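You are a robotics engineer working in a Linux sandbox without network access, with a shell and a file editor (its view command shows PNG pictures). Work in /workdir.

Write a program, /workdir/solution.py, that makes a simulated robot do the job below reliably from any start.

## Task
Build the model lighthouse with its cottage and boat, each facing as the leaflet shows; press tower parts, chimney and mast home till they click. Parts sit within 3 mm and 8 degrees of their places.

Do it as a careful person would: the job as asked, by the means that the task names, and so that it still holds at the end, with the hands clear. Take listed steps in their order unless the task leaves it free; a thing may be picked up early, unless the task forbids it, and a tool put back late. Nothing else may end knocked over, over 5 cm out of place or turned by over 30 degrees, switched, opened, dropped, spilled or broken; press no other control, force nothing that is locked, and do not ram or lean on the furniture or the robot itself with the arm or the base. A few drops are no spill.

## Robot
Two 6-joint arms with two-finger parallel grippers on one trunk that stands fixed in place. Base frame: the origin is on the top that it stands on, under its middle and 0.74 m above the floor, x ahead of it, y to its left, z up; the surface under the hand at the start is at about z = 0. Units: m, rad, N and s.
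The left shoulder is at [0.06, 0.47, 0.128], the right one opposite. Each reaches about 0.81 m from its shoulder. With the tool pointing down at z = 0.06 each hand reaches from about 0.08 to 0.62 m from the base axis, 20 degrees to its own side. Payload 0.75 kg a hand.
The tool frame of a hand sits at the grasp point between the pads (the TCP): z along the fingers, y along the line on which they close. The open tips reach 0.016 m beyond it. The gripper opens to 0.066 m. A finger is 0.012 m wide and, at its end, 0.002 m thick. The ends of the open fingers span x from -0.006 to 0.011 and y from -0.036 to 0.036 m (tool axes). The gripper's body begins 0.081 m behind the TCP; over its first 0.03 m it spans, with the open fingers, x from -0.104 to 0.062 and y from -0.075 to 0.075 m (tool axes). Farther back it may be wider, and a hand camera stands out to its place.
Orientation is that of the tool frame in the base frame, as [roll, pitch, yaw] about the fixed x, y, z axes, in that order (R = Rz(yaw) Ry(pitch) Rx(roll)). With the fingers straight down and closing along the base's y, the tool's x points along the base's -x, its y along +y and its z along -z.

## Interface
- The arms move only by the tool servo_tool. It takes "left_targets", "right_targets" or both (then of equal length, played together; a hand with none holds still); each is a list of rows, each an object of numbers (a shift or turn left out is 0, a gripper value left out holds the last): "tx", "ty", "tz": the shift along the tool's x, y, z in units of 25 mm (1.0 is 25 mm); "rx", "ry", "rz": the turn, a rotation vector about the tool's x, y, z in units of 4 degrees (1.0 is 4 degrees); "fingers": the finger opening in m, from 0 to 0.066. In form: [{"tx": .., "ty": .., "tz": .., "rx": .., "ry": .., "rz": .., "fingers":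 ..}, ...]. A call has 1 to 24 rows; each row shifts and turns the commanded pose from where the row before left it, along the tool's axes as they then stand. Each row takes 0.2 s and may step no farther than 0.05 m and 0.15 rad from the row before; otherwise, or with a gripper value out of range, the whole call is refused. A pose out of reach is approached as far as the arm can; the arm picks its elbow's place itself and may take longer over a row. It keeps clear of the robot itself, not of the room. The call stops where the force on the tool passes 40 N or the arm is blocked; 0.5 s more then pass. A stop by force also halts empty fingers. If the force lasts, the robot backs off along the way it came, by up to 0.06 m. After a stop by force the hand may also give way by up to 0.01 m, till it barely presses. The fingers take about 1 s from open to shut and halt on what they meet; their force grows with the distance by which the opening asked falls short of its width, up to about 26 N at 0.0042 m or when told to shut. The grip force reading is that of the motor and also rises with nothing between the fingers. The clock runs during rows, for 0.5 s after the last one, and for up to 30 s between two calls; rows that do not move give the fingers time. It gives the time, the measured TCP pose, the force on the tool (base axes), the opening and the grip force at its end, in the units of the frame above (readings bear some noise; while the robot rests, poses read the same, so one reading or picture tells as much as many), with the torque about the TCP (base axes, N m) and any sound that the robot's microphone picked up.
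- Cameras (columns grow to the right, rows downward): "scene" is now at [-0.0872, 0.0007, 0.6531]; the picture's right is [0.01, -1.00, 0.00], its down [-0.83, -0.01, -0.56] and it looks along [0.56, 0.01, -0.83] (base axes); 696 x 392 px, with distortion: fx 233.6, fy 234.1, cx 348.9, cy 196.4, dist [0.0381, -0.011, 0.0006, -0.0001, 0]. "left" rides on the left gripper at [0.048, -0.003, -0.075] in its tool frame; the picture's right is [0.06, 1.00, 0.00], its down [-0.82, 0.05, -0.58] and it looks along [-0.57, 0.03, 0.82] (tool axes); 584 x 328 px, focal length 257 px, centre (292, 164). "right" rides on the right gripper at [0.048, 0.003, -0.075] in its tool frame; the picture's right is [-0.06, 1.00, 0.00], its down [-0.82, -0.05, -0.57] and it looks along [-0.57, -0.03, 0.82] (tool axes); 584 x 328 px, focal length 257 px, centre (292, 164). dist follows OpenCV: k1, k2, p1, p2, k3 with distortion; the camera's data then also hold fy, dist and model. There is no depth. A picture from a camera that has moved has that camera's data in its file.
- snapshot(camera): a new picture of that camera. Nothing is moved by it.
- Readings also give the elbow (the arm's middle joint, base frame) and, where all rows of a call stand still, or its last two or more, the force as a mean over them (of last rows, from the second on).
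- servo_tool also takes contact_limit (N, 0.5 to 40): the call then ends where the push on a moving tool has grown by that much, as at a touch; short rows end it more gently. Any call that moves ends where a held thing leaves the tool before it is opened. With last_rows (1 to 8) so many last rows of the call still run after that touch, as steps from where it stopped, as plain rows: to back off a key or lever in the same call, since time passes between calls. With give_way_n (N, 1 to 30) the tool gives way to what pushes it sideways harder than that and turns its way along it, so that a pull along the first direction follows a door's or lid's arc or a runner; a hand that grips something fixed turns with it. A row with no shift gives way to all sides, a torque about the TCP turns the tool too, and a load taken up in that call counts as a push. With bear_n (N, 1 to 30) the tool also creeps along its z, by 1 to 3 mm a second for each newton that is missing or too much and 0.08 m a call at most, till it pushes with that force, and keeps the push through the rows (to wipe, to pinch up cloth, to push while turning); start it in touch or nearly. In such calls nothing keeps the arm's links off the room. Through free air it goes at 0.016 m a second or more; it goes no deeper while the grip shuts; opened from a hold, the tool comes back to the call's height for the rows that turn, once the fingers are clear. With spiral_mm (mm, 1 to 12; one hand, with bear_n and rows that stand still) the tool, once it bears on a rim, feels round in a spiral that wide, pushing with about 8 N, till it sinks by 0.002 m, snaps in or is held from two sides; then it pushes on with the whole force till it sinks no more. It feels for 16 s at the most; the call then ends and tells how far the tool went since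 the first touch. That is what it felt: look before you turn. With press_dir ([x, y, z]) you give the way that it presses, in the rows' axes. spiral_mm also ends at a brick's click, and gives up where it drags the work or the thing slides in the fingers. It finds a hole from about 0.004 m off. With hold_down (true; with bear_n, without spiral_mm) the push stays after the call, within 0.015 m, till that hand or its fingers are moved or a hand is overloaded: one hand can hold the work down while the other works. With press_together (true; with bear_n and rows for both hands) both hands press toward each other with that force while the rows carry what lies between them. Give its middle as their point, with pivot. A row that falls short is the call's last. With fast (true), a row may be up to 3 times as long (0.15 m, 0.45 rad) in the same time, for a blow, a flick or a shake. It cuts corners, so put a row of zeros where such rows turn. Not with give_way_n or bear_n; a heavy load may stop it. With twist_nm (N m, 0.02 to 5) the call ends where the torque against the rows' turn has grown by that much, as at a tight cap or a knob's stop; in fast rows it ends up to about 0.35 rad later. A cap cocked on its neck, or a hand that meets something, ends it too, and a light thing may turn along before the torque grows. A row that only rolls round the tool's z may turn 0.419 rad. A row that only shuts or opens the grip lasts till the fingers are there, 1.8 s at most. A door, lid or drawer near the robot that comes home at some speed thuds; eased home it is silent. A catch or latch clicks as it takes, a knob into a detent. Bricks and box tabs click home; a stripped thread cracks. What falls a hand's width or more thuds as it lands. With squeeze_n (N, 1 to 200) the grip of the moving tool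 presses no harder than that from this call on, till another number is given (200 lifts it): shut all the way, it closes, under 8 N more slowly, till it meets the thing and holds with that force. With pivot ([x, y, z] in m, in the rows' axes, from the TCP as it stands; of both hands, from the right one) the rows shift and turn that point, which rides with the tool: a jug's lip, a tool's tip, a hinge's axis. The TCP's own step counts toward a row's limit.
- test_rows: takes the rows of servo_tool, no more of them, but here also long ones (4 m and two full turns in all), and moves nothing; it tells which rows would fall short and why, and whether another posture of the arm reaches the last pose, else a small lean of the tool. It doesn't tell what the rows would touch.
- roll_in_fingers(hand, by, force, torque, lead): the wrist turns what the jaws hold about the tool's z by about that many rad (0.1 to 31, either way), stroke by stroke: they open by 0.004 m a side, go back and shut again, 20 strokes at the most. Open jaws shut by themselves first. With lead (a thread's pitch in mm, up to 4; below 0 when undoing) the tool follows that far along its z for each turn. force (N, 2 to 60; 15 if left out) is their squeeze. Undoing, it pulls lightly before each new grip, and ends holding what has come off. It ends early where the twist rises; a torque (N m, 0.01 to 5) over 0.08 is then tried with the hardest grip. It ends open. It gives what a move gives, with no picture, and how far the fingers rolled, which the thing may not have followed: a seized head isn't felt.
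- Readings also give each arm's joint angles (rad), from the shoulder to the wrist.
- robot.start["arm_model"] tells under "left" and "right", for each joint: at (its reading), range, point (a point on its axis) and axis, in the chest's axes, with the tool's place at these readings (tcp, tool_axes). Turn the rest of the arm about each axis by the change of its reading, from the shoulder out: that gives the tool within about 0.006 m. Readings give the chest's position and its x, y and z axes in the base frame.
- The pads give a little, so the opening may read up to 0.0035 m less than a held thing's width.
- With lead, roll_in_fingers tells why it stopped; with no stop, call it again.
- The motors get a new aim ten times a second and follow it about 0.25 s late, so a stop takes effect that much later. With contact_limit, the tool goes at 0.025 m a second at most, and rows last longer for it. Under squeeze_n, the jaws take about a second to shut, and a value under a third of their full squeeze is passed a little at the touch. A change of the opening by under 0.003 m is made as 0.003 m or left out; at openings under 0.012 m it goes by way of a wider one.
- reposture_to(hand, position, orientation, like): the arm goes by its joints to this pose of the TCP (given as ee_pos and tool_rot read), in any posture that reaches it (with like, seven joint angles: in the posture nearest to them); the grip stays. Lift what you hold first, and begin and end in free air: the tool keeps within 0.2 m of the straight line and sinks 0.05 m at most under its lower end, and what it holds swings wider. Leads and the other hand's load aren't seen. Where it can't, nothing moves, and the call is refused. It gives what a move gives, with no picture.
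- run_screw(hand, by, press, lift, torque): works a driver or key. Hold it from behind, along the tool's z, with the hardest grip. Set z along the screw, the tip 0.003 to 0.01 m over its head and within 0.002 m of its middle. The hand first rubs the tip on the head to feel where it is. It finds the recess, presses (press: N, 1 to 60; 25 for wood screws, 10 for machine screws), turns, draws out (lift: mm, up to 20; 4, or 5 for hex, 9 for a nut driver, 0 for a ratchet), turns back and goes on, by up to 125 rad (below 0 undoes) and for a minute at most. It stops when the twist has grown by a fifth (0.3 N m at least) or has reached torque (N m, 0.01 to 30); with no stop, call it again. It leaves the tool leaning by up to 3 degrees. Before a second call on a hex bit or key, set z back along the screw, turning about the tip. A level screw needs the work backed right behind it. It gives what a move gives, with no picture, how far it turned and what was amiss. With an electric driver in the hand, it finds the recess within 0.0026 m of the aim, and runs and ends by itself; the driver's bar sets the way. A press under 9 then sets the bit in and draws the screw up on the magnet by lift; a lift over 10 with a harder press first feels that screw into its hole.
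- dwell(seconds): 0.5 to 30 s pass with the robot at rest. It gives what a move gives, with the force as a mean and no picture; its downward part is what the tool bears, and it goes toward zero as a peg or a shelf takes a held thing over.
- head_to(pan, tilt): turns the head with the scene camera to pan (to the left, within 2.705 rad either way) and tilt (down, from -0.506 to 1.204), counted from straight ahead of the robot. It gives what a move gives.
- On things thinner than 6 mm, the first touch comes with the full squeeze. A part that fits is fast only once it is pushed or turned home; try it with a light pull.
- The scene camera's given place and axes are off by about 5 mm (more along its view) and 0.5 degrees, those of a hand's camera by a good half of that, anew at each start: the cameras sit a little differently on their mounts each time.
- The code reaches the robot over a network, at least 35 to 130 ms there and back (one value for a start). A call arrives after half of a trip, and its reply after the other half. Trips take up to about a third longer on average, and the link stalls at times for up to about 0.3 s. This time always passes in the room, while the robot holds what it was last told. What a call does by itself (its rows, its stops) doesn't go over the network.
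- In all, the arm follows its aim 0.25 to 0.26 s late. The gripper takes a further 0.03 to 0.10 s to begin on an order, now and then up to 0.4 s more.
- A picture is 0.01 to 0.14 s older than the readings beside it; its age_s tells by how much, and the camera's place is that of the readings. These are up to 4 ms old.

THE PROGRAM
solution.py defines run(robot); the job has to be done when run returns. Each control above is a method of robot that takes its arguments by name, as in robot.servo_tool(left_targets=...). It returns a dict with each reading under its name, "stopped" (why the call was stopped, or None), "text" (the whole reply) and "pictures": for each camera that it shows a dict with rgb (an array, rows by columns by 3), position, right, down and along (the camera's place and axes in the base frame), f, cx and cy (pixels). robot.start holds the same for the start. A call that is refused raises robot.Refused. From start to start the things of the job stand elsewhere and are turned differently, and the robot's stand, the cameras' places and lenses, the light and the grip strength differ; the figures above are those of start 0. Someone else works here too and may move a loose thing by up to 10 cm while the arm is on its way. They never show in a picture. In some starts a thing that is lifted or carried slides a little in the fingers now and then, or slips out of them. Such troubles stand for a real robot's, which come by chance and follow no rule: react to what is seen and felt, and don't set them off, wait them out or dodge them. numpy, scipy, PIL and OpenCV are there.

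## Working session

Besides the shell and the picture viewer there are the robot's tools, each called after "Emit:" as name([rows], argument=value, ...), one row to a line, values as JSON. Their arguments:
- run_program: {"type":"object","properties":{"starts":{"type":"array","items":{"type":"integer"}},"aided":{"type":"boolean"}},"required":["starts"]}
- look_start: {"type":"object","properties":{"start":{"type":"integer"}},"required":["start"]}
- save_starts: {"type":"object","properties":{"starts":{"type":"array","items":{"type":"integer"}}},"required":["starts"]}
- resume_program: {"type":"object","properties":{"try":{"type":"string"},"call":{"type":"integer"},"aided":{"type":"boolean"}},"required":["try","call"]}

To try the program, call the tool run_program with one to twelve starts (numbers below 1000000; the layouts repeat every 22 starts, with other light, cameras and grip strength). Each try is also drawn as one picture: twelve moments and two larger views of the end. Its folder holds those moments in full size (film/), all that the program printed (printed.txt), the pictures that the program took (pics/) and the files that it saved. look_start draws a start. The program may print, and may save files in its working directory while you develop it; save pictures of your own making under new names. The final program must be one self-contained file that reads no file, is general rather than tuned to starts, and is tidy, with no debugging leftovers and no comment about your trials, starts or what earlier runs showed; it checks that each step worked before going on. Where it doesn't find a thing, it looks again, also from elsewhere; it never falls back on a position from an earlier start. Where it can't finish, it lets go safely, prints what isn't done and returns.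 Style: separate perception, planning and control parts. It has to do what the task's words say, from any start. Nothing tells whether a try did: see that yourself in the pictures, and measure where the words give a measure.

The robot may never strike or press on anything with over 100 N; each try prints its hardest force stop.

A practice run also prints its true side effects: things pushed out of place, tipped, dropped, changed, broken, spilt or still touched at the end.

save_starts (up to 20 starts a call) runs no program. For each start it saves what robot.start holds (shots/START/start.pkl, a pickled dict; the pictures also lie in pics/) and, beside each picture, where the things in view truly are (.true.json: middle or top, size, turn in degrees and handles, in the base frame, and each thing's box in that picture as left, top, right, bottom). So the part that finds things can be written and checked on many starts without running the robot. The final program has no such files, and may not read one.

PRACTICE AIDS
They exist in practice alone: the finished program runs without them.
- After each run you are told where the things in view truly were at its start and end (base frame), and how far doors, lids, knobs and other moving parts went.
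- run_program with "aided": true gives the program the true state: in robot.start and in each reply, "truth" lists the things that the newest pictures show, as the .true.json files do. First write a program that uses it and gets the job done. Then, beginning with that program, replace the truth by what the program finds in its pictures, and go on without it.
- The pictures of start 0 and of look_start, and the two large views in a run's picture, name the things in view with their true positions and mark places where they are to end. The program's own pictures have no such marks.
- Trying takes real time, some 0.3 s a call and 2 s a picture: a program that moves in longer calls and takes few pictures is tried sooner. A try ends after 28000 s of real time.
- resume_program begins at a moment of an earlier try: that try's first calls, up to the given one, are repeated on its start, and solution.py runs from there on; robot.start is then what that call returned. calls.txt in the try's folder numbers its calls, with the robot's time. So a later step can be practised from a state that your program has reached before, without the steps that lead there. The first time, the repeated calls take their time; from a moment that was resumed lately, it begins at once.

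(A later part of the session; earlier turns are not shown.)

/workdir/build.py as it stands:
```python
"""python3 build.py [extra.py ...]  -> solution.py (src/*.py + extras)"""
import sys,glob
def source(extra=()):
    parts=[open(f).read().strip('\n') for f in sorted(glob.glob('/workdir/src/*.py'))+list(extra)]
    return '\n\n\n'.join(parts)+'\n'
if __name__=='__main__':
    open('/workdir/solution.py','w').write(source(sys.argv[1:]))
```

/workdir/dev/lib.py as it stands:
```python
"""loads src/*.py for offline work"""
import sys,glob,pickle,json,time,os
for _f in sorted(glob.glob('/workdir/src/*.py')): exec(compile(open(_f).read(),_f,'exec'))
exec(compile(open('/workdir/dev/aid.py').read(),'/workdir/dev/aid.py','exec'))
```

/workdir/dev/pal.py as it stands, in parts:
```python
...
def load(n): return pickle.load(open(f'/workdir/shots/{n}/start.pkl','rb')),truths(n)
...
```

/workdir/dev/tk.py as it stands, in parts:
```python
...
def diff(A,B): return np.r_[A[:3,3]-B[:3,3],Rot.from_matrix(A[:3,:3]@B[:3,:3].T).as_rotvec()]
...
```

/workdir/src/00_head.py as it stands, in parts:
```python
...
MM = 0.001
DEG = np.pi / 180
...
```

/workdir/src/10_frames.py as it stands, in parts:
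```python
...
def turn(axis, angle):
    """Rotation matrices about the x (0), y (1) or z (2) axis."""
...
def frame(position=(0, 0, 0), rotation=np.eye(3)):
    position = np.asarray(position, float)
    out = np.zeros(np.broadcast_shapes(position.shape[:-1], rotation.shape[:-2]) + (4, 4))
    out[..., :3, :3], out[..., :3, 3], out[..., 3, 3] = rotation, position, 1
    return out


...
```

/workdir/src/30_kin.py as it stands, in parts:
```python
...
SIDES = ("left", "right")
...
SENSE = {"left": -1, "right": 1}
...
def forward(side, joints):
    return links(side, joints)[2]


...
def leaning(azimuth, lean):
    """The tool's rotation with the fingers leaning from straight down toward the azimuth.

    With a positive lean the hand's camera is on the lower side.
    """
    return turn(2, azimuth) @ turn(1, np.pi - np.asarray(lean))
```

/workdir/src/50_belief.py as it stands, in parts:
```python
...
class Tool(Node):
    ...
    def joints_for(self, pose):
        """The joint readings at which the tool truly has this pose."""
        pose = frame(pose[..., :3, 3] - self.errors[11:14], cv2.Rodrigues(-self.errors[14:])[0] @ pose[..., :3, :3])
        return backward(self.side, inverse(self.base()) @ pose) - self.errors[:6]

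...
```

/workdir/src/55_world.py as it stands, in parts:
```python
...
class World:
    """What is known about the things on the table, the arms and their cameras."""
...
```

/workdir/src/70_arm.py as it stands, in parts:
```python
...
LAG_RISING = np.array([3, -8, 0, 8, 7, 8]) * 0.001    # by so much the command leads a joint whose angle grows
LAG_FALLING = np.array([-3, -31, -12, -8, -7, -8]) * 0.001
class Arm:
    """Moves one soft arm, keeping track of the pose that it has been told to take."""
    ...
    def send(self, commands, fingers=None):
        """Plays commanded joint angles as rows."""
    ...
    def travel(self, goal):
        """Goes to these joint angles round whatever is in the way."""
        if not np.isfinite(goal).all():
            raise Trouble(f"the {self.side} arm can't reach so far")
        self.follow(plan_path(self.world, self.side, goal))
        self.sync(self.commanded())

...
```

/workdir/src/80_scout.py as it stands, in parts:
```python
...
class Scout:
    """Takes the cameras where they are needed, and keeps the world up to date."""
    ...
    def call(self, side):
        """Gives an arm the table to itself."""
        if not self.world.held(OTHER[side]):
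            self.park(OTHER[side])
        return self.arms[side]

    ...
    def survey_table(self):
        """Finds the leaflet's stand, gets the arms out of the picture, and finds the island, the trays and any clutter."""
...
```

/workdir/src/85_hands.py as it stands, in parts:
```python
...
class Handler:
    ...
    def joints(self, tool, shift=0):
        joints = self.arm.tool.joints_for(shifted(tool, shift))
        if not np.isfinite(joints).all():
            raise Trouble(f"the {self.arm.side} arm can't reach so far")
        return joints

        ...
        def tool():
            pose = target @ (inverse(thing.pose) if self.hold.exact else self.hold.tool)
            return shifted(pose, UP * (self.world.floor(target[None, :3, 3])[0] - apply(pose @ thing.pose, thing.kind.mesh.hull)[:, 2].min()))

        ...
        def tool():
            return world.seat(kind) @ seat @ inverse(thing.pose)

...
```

Emit:
run_program(starts=[0], aided=true)

```text
start 0: the program ran to its end; ended at 205 s after 132 calls; force stops 0; side effects: lh foot is still touched; picture: runs/018_start0/film.png
truly, at the start (base frame, m): model island middle [0.52, -0.01, 0.02], turned 90.0 degrees; model beacon middle [0.637, -0.3, 0.02], turned 91.0 degrees; model cottage middle [0.396, 0.059, 0.018], turned -36.0 degrees; cottage roof middle [0.422, 0.295, 0.023], turned -12.0 degrees; model fishing boat middle [0.528, 0.366, 0.018], turned -128.0 degrees; wheelhouse middle [0.603, 0.241, 0.014], turned -98.0 degrees; tower foot middle [0.441, -0.23, 0.028], turned 76.0 degrees; wide red tower ring middle [0.538, -0.384, 0.026], turned 91.0 degrees; wide white tower ring middle [0.631, -0.223, 0.026], turned 91.0 degrees; narrow red tower ring middle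 [0.532, -0.299, 0.026], turned 91.0 degrees; narrow white tower ring middle [0.638, -0.378, 0.026], turned 91.0 degrees; tower gallery middle [0.438, -0.385, 0.015], turned 91.0 degrees; lantern glass middle [0.437, -0.305, 0.023], turned 91.0 degrees; lantern dome middle [0.536, -0.219, 0.024], turned 91.0 degrees; model chimney middle [0.684, 0.086, 0.007], turned -141.0 degrees; model mast middle [0.627, 0.204, 0.036], turned 89.0 degrees
truly, at the end (base frame, m): model island middle [0.52, -0.01, 0.02], turned 90.0 degrees; model cottage middle [0.396, 0.059, 0.018], turned -36.0 degrees; cottage roof middle [0.422, 0.295, 0.023], turned -12.0 degrees; model fishing boat middle [0.528, 0.366, 0.018], turned -128.0 degrees; wheelhouse middle [0.603, 0.241, 0.014], turned -98.0 degrees; tower foot middle [0.496, -0.091, 0.111], turned 99.0 degrees; wide red tower ring middle [0.538, -0.384, 0.026], turned 91.0 degrees; wide white tower ring middle [0.631, -0.223, 0.026], turned 91.0 degrees; narrow red tower ring middle [0.532, -0.299, 0.026], turned 91.0 degrees; narrow white tower ring middle [0.638, -0.378, 0.026], turned 91.0 degrees; tower gallery middle [0.438, -0.385, 0.015], turned 91.0 degrees; lantern glass middle [0.437, -0.305, 0.023], turned 91.0 degrees; lantern dome middle [0.536, -0.219, 0.024], turned 91.0 degrees; model chimney middle [0.684, 0.086, 0.007], turned -141.0 degrees; model mast middle [0.627, 0.204, 0.036], turned 89.0 degrees; first lighthouse tray middle [0.537, -0.304, 0.007], turned 91.0 degrees
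l(kind)
    ~~~~~~~~~~~~^^^^^^
  File "solution.py", line 2215, in install
    handler.fit()
    ~~~~~~~~~~~^^
  File "<string>", line 26, in g
  File "solution.py", line 2165, in fit
    raise Trouble(f"the {thing.name} doesn't go onto its peg")
<run_path>.Trouble: the foot doesn't go onto its peg

calls 132 real 213
```

```bash
cd /workdir/runs/018_start0 && sed -n '9,75p' log.txt | cut -c1-170
```

```text
    22 travel e[-0.5 1.3 0.7] lag 2 -8 -9 -4 -1 4 F -5 5 -1 op 66.0 
  look 23 l ft 0.87 
    25 travel e[-2.0 -0.6 3.4] lag -1 -18 -6 1 0 -1 F 8 -0 5 op 66.0 
    27 travel e[-1.9 -0.5 -0.7] lag 3 -8 -11 1 -1 0 F -6 -5 -1 op 66.0 
  look 28 r islan 0.84 ft 0.90 st 0.96 
    30 travel e[-1.7 0.2 -0.1] lag -4 -6 -14 6 3 0 F -15 -9 -3 op 66.0 
  look 31 r islan 0.85 ft 0.83 
    33 travel e[-2.0 -1.7 -3.5] lag -2 -30 -10 0 7 0 F 13 -0 -0 op 66.0 
  look 34 r st 0.74 islan 0.81 ft 0.90 
    37 travel e[1.2 -0.2 0.1] lag 2 -33 3 -2 -6 3 F 8 7 1 op 66.0 
  look 38 r st 0.85 
  identified dome 0.73 wwr 0.73 chimney 0.73 cottage 0.71 nrr 0.71 mast 0.70 nwr 0.69 wheelhouse 0.69 foot 0.68 wrr 0.67 roof 0.66 boat 0.61 beacon 0.58 gallery 0.57 glas
== 38 examine chimney
    40 travel e[-3.9 1.4 3.9] lag -5 -12 -8 5 -3 -2 F 1 2 0 op 66.0 
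    42 travel e[-1.3 -3.8 -1.0] lag -1 -14 -3 2 -8 -2 F -9 5 0 op 66.0 
  look 43 l ft 0.95  err[-0.3 0.3 -0.8] tilt 90/90
  identified chimney 0.79
    45 travel e[-0.2 0.7 -4.4] lag -2 -10 -8 8 0 -5 F -13 5 -1 op 66.0 
  look 46 l ft 0.94 mast 0.87  err[1.0 2.1 -0.9] tilt 90/90
  identified chimney 0.80
  examined True  err[0.9 0.6 -0.9] tilt 90/90
== 46 examine glass
    48 travel e[-4.4 1.4 3.3] lag -2 -20 1 -3 -5 1 F 10 -0 6 op 66.0 
    50 travel e[0.4 0.7 1.4] lag 3 -5 0 2 -6 -1 F 1 -0 4 op 66.0 
  look 51 r islan 0.78 st 0.88 foot 0.82 galle 0.60 nrr 0.76 wrr 0.86 dome 0.82  err[0.5 -0.5 0.0] tilt 0/0
  identified glass 0.69
  examined True  err[-1.0 -1.5 0.6] tilt 0/0
== 51 search []
== 51 examine foot
    53 travel e[-1.5 -1.7 0.2] lag 2 -4 -14 -2 0 3 F -6 -5 1 op 66.0 
  look 54 r islan 0.80 st 0.80 glass 0.71 dome 0.84 nrr 0.96  err[-0.4 -1.5 0.1] yaw -139 tilt 0/0
  identified foot 0.74
  facings best 0 margin -0
    57 travel e[-0.8 0.5 1.2] lag -3 -9 -6 4 -1 0 F -16 -8 -2 op 66.0 
  look 58 r st 0.94 glass 0.75 galle 0.63  err[-0.8 -1.7 0.7] yaw 85 tilt 0/0
  identified foot 0.70
  facings best 39 margin 199
  examined True  err[-0.4 -2.0 0.8] yaw -0 tilt 0/0
== 58 pick foot right exact w56 lean 20 at [ 0.446 -0.238  0.03 ] q [ 0.57  0.31  1.91  0.04  0.58 -0.34]
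    59 grip e[-0.8 0.5 1.2] lag -3 -9 -6 4 -1 0 F -14 -8 -2 op 66.0 
    62 travel e[0.6 -1.4 0.5] lag 1 -26 -5 5 1 0 F 8 6 -2 op 66.0 
  look 63 r islan 0.85 st 0.97 dome 0.85 nrr 0.85 foot 0.79  err[-1.1 -1.8 0.9] yaw -9 tilt 0/0
  look 65 r islan 0.84 st 0.77 dome 0.83 nrr 0.85 foot 0.80  err[-1.3 -2.2 0.9] yaw -10 tilt 0/0
  look 67 r islan 0.82 st 0.85 glass 0.62 dome 0.80 nrr 0.93 foot 0.75  err[-1.5 -2.5 0.9] yaw -10 tilt 0/0
    68 creep e[-0.5 0.2 1.6] lag 0 2 -7 4 1 -5 F 1 -0 4 op 66.0 
    69 creep e[-1.3 -0.3 -0.9] lag -2 -1 -5 8 -8 -10 F -1 -2 4 op 66.0 
    70 creep e[-0.2 1.1 0.3] lag 0 -1 -3 -5 -7 11 F 0 2 5 op 66.0 
    71 creep e[-0.1 1.2 -0.2] lag 0 -2 -4 -10 -3 12 F 1 1 4 op 66.0 
  look 72 r islan 0.76 st 0.81 glass 0.58 dome 0.77 foot 0.81  err[-1.7 -2.6 0.8] yaw -9 tilt 0/0
    73 creep e[0.5 0.5 -0.0] lag -1 -3 0 -1 -7 -1 F 0 0 4 op 66.0 
    74 grip e[-0.2 -0.1 -0.8] lag -1 -3 -4 0 -3 -3 F 0 0 4 op 55.6 
  look 78 r foot 0.82  err[-1.3 -2.7 0.2] yaw -9 tilt 1/1
== 78 fit foot right exact w56 lean 20 at [ 0.508 -0.082  0.055] q [ 0.73  0.72  1.09  0.03  0.99 -0.37]
    80 travel e[-3.3 0.9 -1.1] lag 0 -7 -15 0 1 -2 F -11 -9 -3 op 55.6 
  look 81 r foot 0.69 islan 0.73  err[-1.1 -0.6 0.6] yaw -10 tilt 1/0
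  look 83 r foot 0.71 islan 0.74  err[-0.9 -0.6 0.8] yaw -10 tilt 0/0
    84 creep e[0.7 4.1 3.9] lag -3 -8 0 0 -6 1 F 0 1 4 op 55.6  rel[2.7 1.6 27.7] tilt 0.9
    85 creep e[-0.0 1.5 0.9] lag -4 -6 -6 3 0 -1 F -4 -3 1 op 55.6  rel[1.4 -0.4 21.7] tilt 0.5
    86 creep e[0.4 -0.9 -2.0] lag -2 -10 -6 3 -2 -1 F -7 -6 -1 op 55.6  rel[1.2 -2.4 15.9] tilt 0.2
    87 creep e[1.7 -1.3 0.2] lag 0 -9 -5 7 -1 -3 F 2 2 3 op 55.6  rel[2.1 -2.2 15.1] tilt 0.2
  look 88 r foot 0.77 islan 0.80  err[-1.0 -0.9 0.1] yaw -9 tilt 0/0
    89 creep e[1.6 -0.3 2.1] lag 0 -7 -2 3 -2 1 F 0 0 3 op 55.6  rel[1.5 -0.6 13.9] tilt 0.3
  look 91 r foot 0.75 islan 0.81  err[-0.8 -0.7 -0.1] yaw -9 tilt 1/1
    92 creep e[-0.6 0.0 2.4] lag 1 -32 -9 5 -3 0 F -3 -1 -5 op 55.6  rel[1.2 -2.6 26.3] tilt 0.4
    93 creep e[1.0 0.3 5.7] lag 0 -31 3 12 -13 -7 F 11 10 0 op 55.6  rel[2.3 -1.7 26.5] tilt 0.4
    94 creep e[0.1 0.3 3.6] lag 0 -25 -3 9 -7 -4 F 9 8 0 op 55.6  rel[0.9 -1.1 21.5] tilt 0.3
    95 creep e[0.6 0.9 5.4] lag 1 -18 -4 4 -3 1 F 6 5 2 op 55.6  rel[1.1 0.2 20.3] tilt 0.7
```

```bash
cd /workdir && ls runs/01[345]*/out.pkl; cat dev/plot.py | head -20; python3 - <<'E'
import pickle,numpy as np,glob
np.set_printoptions(suppress=True,precision=1,linewidth=200)
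for f in glob.glob('/workdir/runs/013_start0/out.pkl'):
    o=pickle.load(open(f,'rb'))
    for j in range(5):
        c=np.array([x[1][j] for x in o if x[0]==j]); q=np.array([x[2][j] for x in o if x[0]==j])
        print(j,'step',round((c[1]-c[0])*1e3,1),' dq:',' '.join('%.1f'%v if abs(v)>.25 else '.' for v in np.diff(q)*1e3)); print('    lag:',' '.join('%.0f'%v for v in (c-q)*1e3))
E
```

```text
runs/013_start0/out.pkl
runs/013_start3/out.pkl
runs/015_start3/out.pkl
import numpy as np,cv2
COL=[(200,0,0),(0,0,220),(0,150,0),(0,140,220),(180,0,180),(120,120,0),(0,0,0)]
def plot(series,title='',W=440,H=330):
    im=np.full((H,W,3),255,'u1'); X=np.concatenate([np.ravel(s[0]) for s in series]); Y=np.concatenate([np.ravel(s[1]) for s in series])
    x0,x1,y0,y1=X.min(),X.max(),Y.min(),Y.max(); x1+=1e-9; y1+=1e-9
    P=lambda x,y:(int(40+(x-x0)/(x1-x0)*(W-50)),int(H-20-(y-y0)/(y1-y0)*(H-40)))
    def ticks(a,b):
        s=10**np.floor(np.log10((b-a)/4)); s*=5 if (b-a)/s>20 else 2 if (b-a)/s>10 else 1; return np.arange(np.ceil(a/s),b/s)*s
    for x in ticks(x0,x1): cv2.line(im,P(x,y0),P(x,y1),(225,)*3); cv2.putText(im,'%g'%round(x,3),(P(x,y0)[0]-8,H-5),0,.35,(0,0,0))
    for y in ticks(y0,y1): cv2.line(im,P(x0,y),P(x1,y),(225,)*3); cv2.putText(im,'%g'%round(y,3),(2,P(x0,y)[1]+3),0,.35,(0,0,0))
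    for k,s in enumerate(series):
        p=[P(x,y) for x,y in zip(s[0],s[1])]
        if len(s)<3: cv2.polylines(im,[np.array(p)],False,COL[k%7],1,cv2.LINE_AA)
        for q in p: cv2.circle(im,q,1,COL[k%7],-1)
    cv2.putText(im,title,(45,13),0,.45,(0,0,0)); return im
0 step 1.0  dq: 0.4 -0.3 0.4 . 3.3 . . 6.0 . -0.7 . . . . . . 0.3 . -0.7 . . . . . -3.9 -0.3 -0.7 0.5 -1.9 -1.9 -1.2 -1.6 -0.6 -2.3 -0.9 -2.5 -2.2 1.1 . -1.1 -1.1 . . . . 1.3 . . . 1.7 1.0 . 2.6 0.7 2.2
    lag: 0 1 2 3 4 2 3 4 -1 -1 1 2 3 4 3 2 1 -0 -1 -2 -3 -4 -5 -6 -7 -4 -5 -5 -6 -5 -5 -4 -4 -4 -3 -3 -1 -0 -2 -3 -3 -3 -2 -1 0 1 1 2 3 4 4 4 5 3 3 2
1 step 2.5  dq: -0.3 . 1.2 -0.7 0.6 . 7.9 5.6 1.5 -0.5 6.4 . 0.9 5.6 0.4 2.2 1.8 2.0 3.7 1.7 2.0 4.5 1.7 1.8 -0.8 -0.4 . -0.3 0.7 . 0.4 0.5 -0.7 . -3.5 -1.9 -2.8 -6.6 -1.3 -1.5 -3.3 0.7 -7.4 -0.3 0.7 -3.5 -3.4 -1.7 -3.2 -5.6 -5.0 -1.5 -1.9 -3.1 . -2.5 . . -4.8 -4.1 -2.4 -7.5 . -2.5 -4.5 -0.6 -1.9 -3.3 -2.4 -0.3 -1.9 -0.9 -0.5 0.5 -0.3 . . -0.4 -0.5 1.2 . . -1.3 1.3 . 0.4 . 4.8 4.4 . 2.0 1.6 3.6 2.2 2.2
    lag: -13 -10 -8 -7 -3 -1 1 -4 -8 -6 -3 -7 -5 -3 -6 -4 -4 -3 -3 -4 -3 -3 -5 -4 -8 -10 -12 -15 -17 -20 -23 -25 -28 -30 -33 -32 -32 -32 -28 -29 -30 -29 -33 -28 -30 -33 -32 -31 -32 -31 -28 -26 -27 -27 -27 -29 -29 -32 -34 -32 -31 -31 -26 -28 -28 -26 -28 -28 -28 -28 -30 -31 -27 -24 -22 -19 -17 -15 -12 -9 -7 -5 -2 2 3 6 8 10 8 6 8 9 10 9 9 9
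2 step 2.0  dq: 5.1 -1.1 0.4 -0.4 0.4 2.7 0.4 . 3.9 6.8 6.0 -0.7 -0.7 7.5 . 7.7 -2.0 0.3 . -0.5 . . . . -0.7 1.4 -6.3 . 0.3 -1.5 . 0.8 -3.2 -13.8 2.2 . -0.6 1.1 0.5 -3.4 -10.1 -0.6 -1.0 0.7 -0.4 -3.0 -7.1 1.8 . 0.5 -8.8 -2.9 -3.2 0.9 . -0.7 . -5.4 . -2.6 . -7.7 1.1 -5.5 -0.9 0.4 1.8 -0.9 2.5 2.0 0.5 0.3 1.6 6.2 3.2 -1.8 5.5 0.4 1.2 3.8 . 4.0 4.6 -2.9 . 0.4 3.3
    lag: -35 -38 -35 -33 -31 -29 -30 -28 -26 -28 -33 -37 -34 -31 -37 -35 -41 -37 -35 -33 -30 -28 -30 -32 -35 -36 -39 -35 -37 -39 -40 -42 -44 -43 -31 -36 -37 -39 -42 -45 -43 -35 -36 -37 -40 -42 -41 -36 -39 -41 -44 -37 -36 -35 -38 -40 -41 -43 -40 -42 -41 -43 -38 -41 -37 -38 -37 -36 -34 -34 -34 -33 -31 -30 -35 -36 -32 -36 -34 -33 -35 -33 -35 -38 -33 -30 -29 -30
3 step 3.0  dq: . 6.1 . 10.3 . . . 5.9 . 16.1 . -2.0 1.7 . . . . -0.4 . -10.4 . . -13.3 . . . -8.1 . 1.8 . -12.2 -1.6 . . -13.3 2.5 0.9 . -10.8 . 1.5 -10.4 -1.7 . -12.2 0.3 . . . 9.6 -0.4 . . 9.5 9.2 . . . 12.5 1.4 . . -5.1
    lag: 1 4 1 4 -3 0 3 6 3 6 -7 -4 1 2 5 8 5 2 -0 -3 4 1 -2 8 5 2 -1 4 1 -4 -7 3 1 -2 -5 6 0 -4 -7 1 -2 -6 1 -0 -3 6 3 -0 3 6 -1 2 6 9 2 -4 -1 2 5 -5 -3 -0 3 11
4 step 2.0  dq: -0.6 0.8 . 3.4 4.5 -1.8 . . . 18.5 . . . -2.9 0.5 . . . 1.9 0.6 0.5 . . -7.4 . 0.3 . -8.2 3.4 -10.7 . . . . -1.8 . -14.5 0.6 . . 1.6 . -14.8 -0.3 . . . . . . . -4.6 13.9 -1.9 . -4.2 . 7.0 8.9 -0.3 . . .
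    lag: 18 20 21 23 22 20 23 26 28 30 13 15 17 19 24 26 24 21 19 15 13 10 9 6 12 10 7 5 12 6 15 13 11 9 7 7 5 17 15 12 10 7 5 17 16 14 12 10 12 14 16 18 24 12 16 18 24 26 22 15 17 19 21 23
```

```bash
cd /workdir && cat > dev/x6.py <<'E'
import pickle
def run(robot):
    w=World(robot.start); A={s:Arm(robot,w,s) for s in SIDES}; rng=np.random.default_rng(1); out=[]
    S=Scout(robot,w,A); S.survey_table()
    for side,poses in (('right',[((.5,-.08,.11),42,22),((.5,-.08,.24),42,45)]),('left',[((.6,.02,.11),-40,45)])):
        R=S.call(side)
        for p,az,lean in poses:
            for v,(size,n,ease) in enumerate(((1,1,0),(1,3,0),(1,6,0),(2,1,0),(2,3,0),(2,5,1),(.6,1,0))):
                q=R.tool.joints_for(frame(p+rng.normal(size=3)*.003,leaning(az*DEG,lean*DEG)))
                back=size*np.array([.012,.030,.02,.025,.025,.025])
                if v==0: R.travel(q-back)
                c=q+LAG_RISING; Q=[]
                for k in range(9):
                    sh=np.arange(1,n+1)/n; sh=1-(1-sh)**2 if ease else sh
                    b=back+(LAG_RISING-LAG_FALLING)*.5
                    R.send([c-b/2,c-b,c-b]+[c-b*(1-s) for s in sh]); Q.append((c.copy(),R.tool.joints.copy()))
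                    if k<2: c=c+(q-R.tool.joints)
                D=[]
                for k in range(4): c=c+[0,.004,0,0,0,0]; R.send([c]); D.append(R.tool.joints.copy())
                out.append((side,p,v,q,np.array(Q),np.array(D)))
    pickle.dump(out,open('out.pkl','wb'))
E
python3 build.py dev/x6.py
cat > dev/t26.py <<'E'
from lib import *
for f in sys.argv[1:]:
  for side,p,v,q,Q,D in pickle.load(open(f,'rb')):
    B=turn(2,SENSE[side]*q[0]); P=forward(side,Q[:,1])[:,:3,3]@B; T=forward(side,q)[:3,3]@B
    print(side[0],p[2],v,'sd mrad',(Q[2:,1].std(0)*1e3).round(1),'sd mm',(P[2:].std(0)/MM).round(2),'mean',((P[2:].mean(0)-T)/MM).round(1),'first',((P[0]-T)/MM).round(1),'desc',(np.abs(D-Q[-1,1]).max(0)*1e3).round(0))
E
```

```text
(no output)
```

Emit:
run_program(starts=[0], aided=true)

```text
start 0: the program crashed; ended at 88 s after 52 calls; force stops 0; side effects: none; picture: runs/019_start0/film.png
truly, at the start (base frame, m): model island middle [0.52, -0.01, 0.02], turned 90.0 degrees; model beacon middle [0.637, -0.3, 0.02], turned 91.0 degrees; model cottage middle [0.396, 0.059, 0.018], turned -36.0 degrees; cottage roof middle [0.422, 0.295, 0.023], turned -12.0 degrees; model fishing boat middle [0.528, 0.366, 0.018], turned -128.0 degrees; wheelhouse middle [0.603, 0.241, 0.014], turned -98.0 degrees; tower foot middle [0.441, -0.23, 0.028], turned 76.0 degrees; wide red tower ring middle [0.538, -0.384, 0.026], turned 91.0 degrees; wide white tower ring middle [0.631, -0.223, 0.026], turned 91.0 degrees; narrow red tower ring middle [0.532, -0.299, 0.026], turned 91.0 degrees; narrow white tower ring middle [0.638, -0.378, 0.026], turned 91.0 degrees; tower gallery middle [0.438, -0.385, 0.015], turned 91.0 degrees; lantern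 glass middle [0.437, -0.305, 0.023], turned 91.0 degrees; lantern dome middle [0.536, -0.219, 0.024], turned 91.0 degrees; model chimney middle [0.684, 0.086, 0.007], turned -141.0 degrees; model mast middle [0.627, 0.204, 0.036], turned 89.0 degrees
truly, at the end (base frame, m): model island middle [0.587, -0.014, 0.02], turned 90.0 degrees; model beacon middle [0.637, -0.3, 0.02], turned 91.0 degrees; model cottage middle [0.396, 0.059, 0.018], turned -36.0 degrees; cottage roof middle [0.422, 0.295, 0.023], turned -12.0 degrees; model fishing boat middle [0.528, 0.366, 0.018], turned -128.0 degrees; wheelhouse middle [0.603, 0.241, 0.014], turned -98.0 degrees; tower foot middle [0.441, -0.23, 0.028], turned 76.0 degrees; wide red tower ring middle [0.538, -0.384, 0.026], turned 91.0 degrees; wide white tower ring middle [0.631, -0.223, 0.026], turned 91.0 degrees; narrow red tower ring middle [0.532, -0.299, 0.026], turned 91.0 degrees; narrow white tower ring middle [0.638, -0.378, 0.026], turned 91.0 degrees; tower gallery middle [0.438, -0.385, 0.015], turned 91.0 degrees; lantern glass middle [0.437, -0.305, 0.023], turned 91.0 degrees; lantern dome middle [0.536, -0.219, 0.024], turned 91.0 degrees; model chimney middle [0.684, 0.086, 0.007], turned -141.0 degrees; model mast middle [0.627, 0.204, 0.036], turned 89.0 degrees
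Traceback (most recent call last):
  File "solution.py", line 2251, in run
    R.send([c-b/2,c-b,c-b]+[c-b*(1-s) for s in sh]); Q.append((c.copy(),R.tool.joints.copy()))
    ~~~~~~^^^^^^^^^^^^^^^^^^^^^^^^^^^^^^^^^^^^^^^^^
  File "solution.py", line 1746, in send
    reply = self.robot.servo_tool(**{self.side + "_targets": rows})
Refused: row 4 steps farther than a row can; nothing moved
```

```bash
cd /workdir/dev && python3 t26.py ../runs/019_start0/out.pkl
```

```text
Traceback (most recent call last):
  File "/workdir/dev/t26.py", line 3, in <module>
    for side,p,v,q,Q,D in pickle.load(open(f,'rb')):
                                      ~~~~^^^^^^^^
FileNotFoundError: [Errno 2] No such file or directory: '../runs/019_start0/out.pkl'
```

```bash
cd /workdir && sed -i 's/(2,1,0),(2,3,0),(2,5,1)/(1.5,1,0),(1.5,3,0),(1.5,5,1)/; s/(.5,-.08,.11)/(.5,-.08,.13)/; s/(.6,.02,.11)/(.6,.02,.13)/; s/\[.012,.030,.02,.025,.025,.025\]/[.012,.022,.018,.022,.022,.022]/' dev/x6.py && python3 build.py dev/x6.py
```

```text
(no output)
```

Emit:
run_program(starts=[0], aided=true)

```text
start 0: the program crashed; ended at 225 s after 145 calls; force stops 0; side effects: none; picture: runs/020_start0/film.png
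truly, at the start (base frame, m): model island middle [0.52, -0.01, 0.02], turned 90.0 degrees; model beacon middle [0.637, -0.3, 0.02], turned 91.0 degrees; model cottage middle [0.396, 0.059, 0.018], turned -36.0 degrees; cottage roof middle [0.422, 0.295, 0.023], turned -12.0 degrees; model fishing boat middle [0.528, 0.366, 0.018], turned -128.0 degrees; wheelhouse middle [0.603, 0.241, 0.014], turned -98.0 degrees; tower foot middle [0.441, -0.23, 0.028], turned 76.0 degrees; wide red tower ring middle [0.538, -0.384, 0.026], turned 91.0 degrees; wide white tower ring middle [0.631, -0.223, 0.026], turned 91.0 degrees; narrow red tower ring middle [0.532, -0.299, 0.026], turned 91.0 degrees; narrow white tower ring middle [0.638, -0.378, 0.026], turned 91.0 degrees; tower gallery middle [0.438, -0.385, 0.015], turned 91.0 degrees; lantern glass middle [0.437, -0.305, 0.023], turned 91.0 degrees; lantern dome middle [0.536, -0.219, 0.024], turned 91.0 degrees; model chimney middle [0.684, 0.086, 0.007], turned -141.0 degrees; model mast middle [0.627, 0.204, 0.036], turned 89.0 degrees
truly, at the end (base frame, m): model island middle [0.52, -0.01, 0.02], turned 90.0 degrees; model beacon middle [0.637, -0.3, 0.02], turned 91.0 degrees; model cottage middle [0.396, 0.059, 0.018], turned -36.0 degrees; cottage roof middle [0.422, 0.295, 0.023], turned -12.0 degrees; model fishing boat middle [0.528, 0.366, 0.018], turned -128.0 degrees; wheelhouse middle [0.603, 0.241, 0.014], turned -98.0 degrees; tower foot middle [0.441, -0.23, 0.028], turned 76.0 degrees; wide red tower ring middle [0.538, -0.384, 0.026], turned 91.0 degrees; wide white tower ring middle [0.631, -0.223, 0.026], turned 91.0 degrees; narrow red tower ring middle [0.532, -0.299, 0.026], turned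 91.0 degrees; narrow white tower ring middle [0.638, -0.378, 0.026], turned 91.0 degrees; tower gallery middle [0.438, -0.385, 0.015], turned 91.0 degrees; lantern glass middle [0.437, -0.305, 0.023], turned 91.0 degrees; lantern dome middle [0.536, -0.219, 0.024], turned 91.0 degrees; model chimney middle [0.684, 0.086, 0.007], turned -141.0 degrees; model mast middle [0.627, 0.204, 0.036], turned 89.0 degrees
Traceback (most recent call last):
  File "solution.py", line 2251, in run
    R.send([c-b/2,c-b,c-b]+[c-b*(1-s) for s in sh]); Q.append((c.copy(),R.tool.joints.copy()))
    ~~~~~~^^^^^^^^^^^^^^^^^^^^^^^^^^^^^^^^^^^^^^^^^
  File "solution.py", line 1746, in send
    reply = self.robot.servo_tool(**{self.side + "_targets": rows})
Refused: row 4 steps farther than a row can; nothing moved
```

```bash
cd /workdir/dev && python3 t26.py ../runs/020_start0/out.pkl
```

```text
Traceback (most recent call last):
  File "/workdir/dev/t26.py", line 3, in <module>
    for side,p,v,q,Q,D in pickle.load(open(f,'rb')):
                                      ~~~~^^^^^^^^
FileNotFoundError: [Errno 2] No such file or directory: '../runs/020_start0/out.pkl'
```

```bash
cd /workdir && python3 - <<'E'
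s=open('dev/x6.py').read()
s=s.replace("((1,1,0),(1,3,0),(1,6,0),(1.5,1,0),(1.5,3,0),(1.5,5,1),(.6,1,0))","((1,2,0),(1,3,1),(1,6,0),(1.6,3,0),(1.6,6,1),(.5,1,0))").replace("np.array(D)))","np.array(D))); pickle.dump(out,open('out.pkl','wb'))")
open('dev/x6.py','w').write(s)
E
python3 build.py dev/x6.py
```

```text
(no output)
```

Emit:
run_program(starts=[0], aided=true)

```text
start 0: the program ran to its end; ended at 408 s after 253 calls; force stops 0; side effects: none; picture: runs/021_start0/film.png
truly, at the start (base frame, m): model island middle [0.52, -0.01, 0.02], turned 90.0 degrees; model beacon middle [0.637, -0.3, 0.02], turned 91.0 degrees; model cottage middle [0.396, 0.059, 0.018], turned -36.0 degrees; cottage roof middle [0.422, 0.295, 0.023], turned -12.0 degrees; model fishing boat middle [0.528, 0.366, 0.018], turned -128.0 degrees; wheelhouse middle [0.603, 0.241, 0.014], turned -98.0 degrees; tower foot middle [0.441, -0.23, 0.028], turned 76.0 degrees; wide red tower ring middle [0.538, -0.384, 0.026], turned 91.0 degrees; wide white tower ring middle [0.631, -0.223, 0.026], turned 91.0 degrees; narrow red tower ring middle [0.532, -0.299, 0.026], turned 91.0 degrees; narrow white tower ring middle [0.638, -0.378, 0.026], turned 91.0 degrees; tower gallery middle [0.438, -0.385, 0.015], turned 91.0 degrees; lantern glass middle [0.437, -0.305, 0.023], turned 91.0 degrees; lantern dome middle [0.536, -0.219, 0.024], turned 91.0 degrees; model chimney middle [0.684, 0.086, 0.007], turned -141.0 degrees; model mast middle [0.627, 0.204, 0.036], turned 89.0 degrees
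truly, at the end (base frame, m): model island middle [0.52, -0.01, 0.02], turned 90.0 degrees; model beacon middle [0.637, -0.3, 0.02], turned 91.0 degrees; model cottage middle [0.396, 0.059, 0.018], turned -36.0 degrees; cottage roof middle [0.422, 0.295, 0.023], turned -12.0 degrees; model fishing boat middle [0.528, 0.366, 0.018], turned -128.0 degrees; wheelhouse middle [0.603, 0.241, 0.014], turned -98.0 degrees; tower foot middle [0.441, -0.23, 0.028], turned 76.0 degrees; wide red tower ring middle [0.538, -0.384, 0.026], turned 91.0 degrees; wide white tower ring middle [0.631, -0.223, 0.026], turned 91.0 degrees; narrow red tower ring middle [0.532, -0.299, 0.026], turned 91.0 degrees; narrow white tower ring middle [0.638, -0.378, 0.026], turned 91.0 degrees; tower gallery middle [0.438, -0.385, 0.015], turned 91.0 degrees; lantern glass middle [0.437, -0.305, 0.023], turned 91.0 degrees; lantern dome middle [0.536, -0.219, 0.024], turned 91.0 degrees; model chimney middle [0.684, 0.086, 0.007], turned -141.0 degrees; model mast middle [0.627, 0.204, 0.036], turned 89.0 degrees
```

```bash
cd /workdir/dev && python3 t26.py ../runs/021_start0/out.pkl
```

```text
r 0.13 0 sd mrad [1.4 2.5 6.8 0.8 4.4 1.8] sd mm [0.72 0.77 1.77] mean [ 1.2 -1.5 -1.1] first [-2.5  3.4  0.5] desc [ 3. 12. 13.  1.  7.  7.]
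r 0.13 1 sd mrad [ 1.5  4.4 10.3  1.3  5.9  2. ] sd mm [1.34 0.76 1.54] mean [-2.  -1.1 -1.4] first [-0.2  1.1 -0.3] desc [ 6. 13.  8.  2. 11.  7.]
r 0.13 2 sd mrad [1.3 3.5 5.2 2.2 3.1 2.7] sd mm [0.87 0.46 1.03] mean [0.8 0.5 1.3] first [-2.1  0.8 -3.3] desc [ 0. 22.  7.  4.  6.  1.]
r 0.13 3 sd mrad [ 2.1  5.9 10.7  3.5  7.6  3.5] sd mm [1.24 0.78 0.99] mean [-1.   0.3 -1. ] first [-4.1 -0.4 -5.9] desc [ 1. 14. 12.  3.  6.  1.]
r 0.13 4 sd mrad [1.7 4.5 5.8 1.9 3.4 2.3] sd mm [0.92 0.98 1.81] mean [ 0.6 -0.4 -1.5] first [-2.8  2.6 -4.2] desc [ 3.  7. 10.  1.  7.  7.]
r 0.13 5 sd mrad [ 0.8  2.7 11.7  2.2  5.6  2.5] sd mm [1.53 0.36 2.7 ] mean [ 1.4 -1.  -0.3] first [-1.5  1.9 -6.2] desc [ 1. 12.  4.  6. 11.  7.]
r 0.24 0 sd mrad [2.8 2.7 7.4 6.5 5.3 7.5] sd mm [0.78 0.83 1.78] mean [ 0.9  1.6 -0.2] first [-2.1 -1.9 -0.1] desc [ 5. 12.  4. 10.  5. 16.]
r 0.24 1 sd mrad [1.8 1.8 3.8 5.  2.5 5.1] sd mm [0.49 0.72 0.53] mean [-1.2  0.7  0.8] first [-2.5  1.3 -0.6] desc [ 1. 16.  4.  4.  5.  7.]
r 0.24 2 sd mrad [1.9 3.5 4.7 6.9 4.3 6.9] sd mm [0.69 0.6  1.45] mean [-0.  -0.4 -0.9] first [-3.5  2.3 -0.2] desc [ 4. 23.  3.  9.  3. 13.]
r 0.24 3 sd mrad [2.3 3.5 4.6 3.3 1.6 5. ] sd mm [0.93 0.98 0.7 ] mean [-0.4 -1.5 -0.7] first [ 0.3  2.1 -0.3] desc [ 2. 15. 14.  5.  7.  3.]
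r 0.24 4 sd mrad [1.2 1.6 3.2 1.9 2.8 2.6] sd mm [0.62 0.52 1.16] mean [-0.7  0.3 -3.1] first [-1.3  2.6 -1.6] desc [ 1. 14.  5.  3.  3.  6.]
r 0.24 5 sd mrad [3.  1.5 6.4 4.  3.4 5.3] sd mm [0.83 1.34 2.88] mean [-1.3 -0.8 -1. ] first [-0.6  3.4 -2.8] desc [ 1. 16.  5.  9.  8.  5.]
l 0.13 0 sd mrad [ 1.8  4.5 15.2  4.3  7.5  4.9] sd mm [1.36 1.04 2.62] mean [-0.5 -0.3 -0.9] first [-2.1 -2.2 -2. ] desc [ 0. 19.  5.  2. 10.  2.]
l 0.13 1 sd mrad [ 1.3  3.2 11.4  2.9  7.   3.4] sd mm [0.95 0.87 2.14] mean [-1.   4.2 -3. ] first [-4.6 -2.8 -7.7] desc [1. 9. 7. 2. 9. 2.]
l 0.13 2 sd mrad [1.9 2.9 5.8 4.6 4.8 4. ] sd mm [0.41 1.13 0.72] mean [ 0.1 -1.1 -0.8] first [-1.4 -1.9 -3.1] desc [ 0. 25. 12.  0. 13.  1.]
l 0.13 3 sd mrad [1.6 1.9 6.3 3.8 4.2 3.6] sd mm [0.91 0.9  2.37] mean [-1.4 -2.7 -2.5] first [-2.2 -1.1 -2.6] desc [ 1.  8. 18. 11.  9.  3.]
l 0.13 4 sd mrad [1.4 3.  6.4 3.8 4.4 3.1] sd mm [0.55 0.62 1.67] mean [ 1.3 -0.7  1.9] first [-4.4 -1.8 -5.7] desc [ 2. 15.  4.  9. 10.  7.]
l 0.13 5 sd mrad [ 2.1  3.3 12.6  3.   8.1  3.6] sd mm [0.98 1.2  2.22] mean [1.5 0.4 3.6] first [-3.2  1.  -6.7] desc [ 2. 14. 15.  2.  8.  6.]
```

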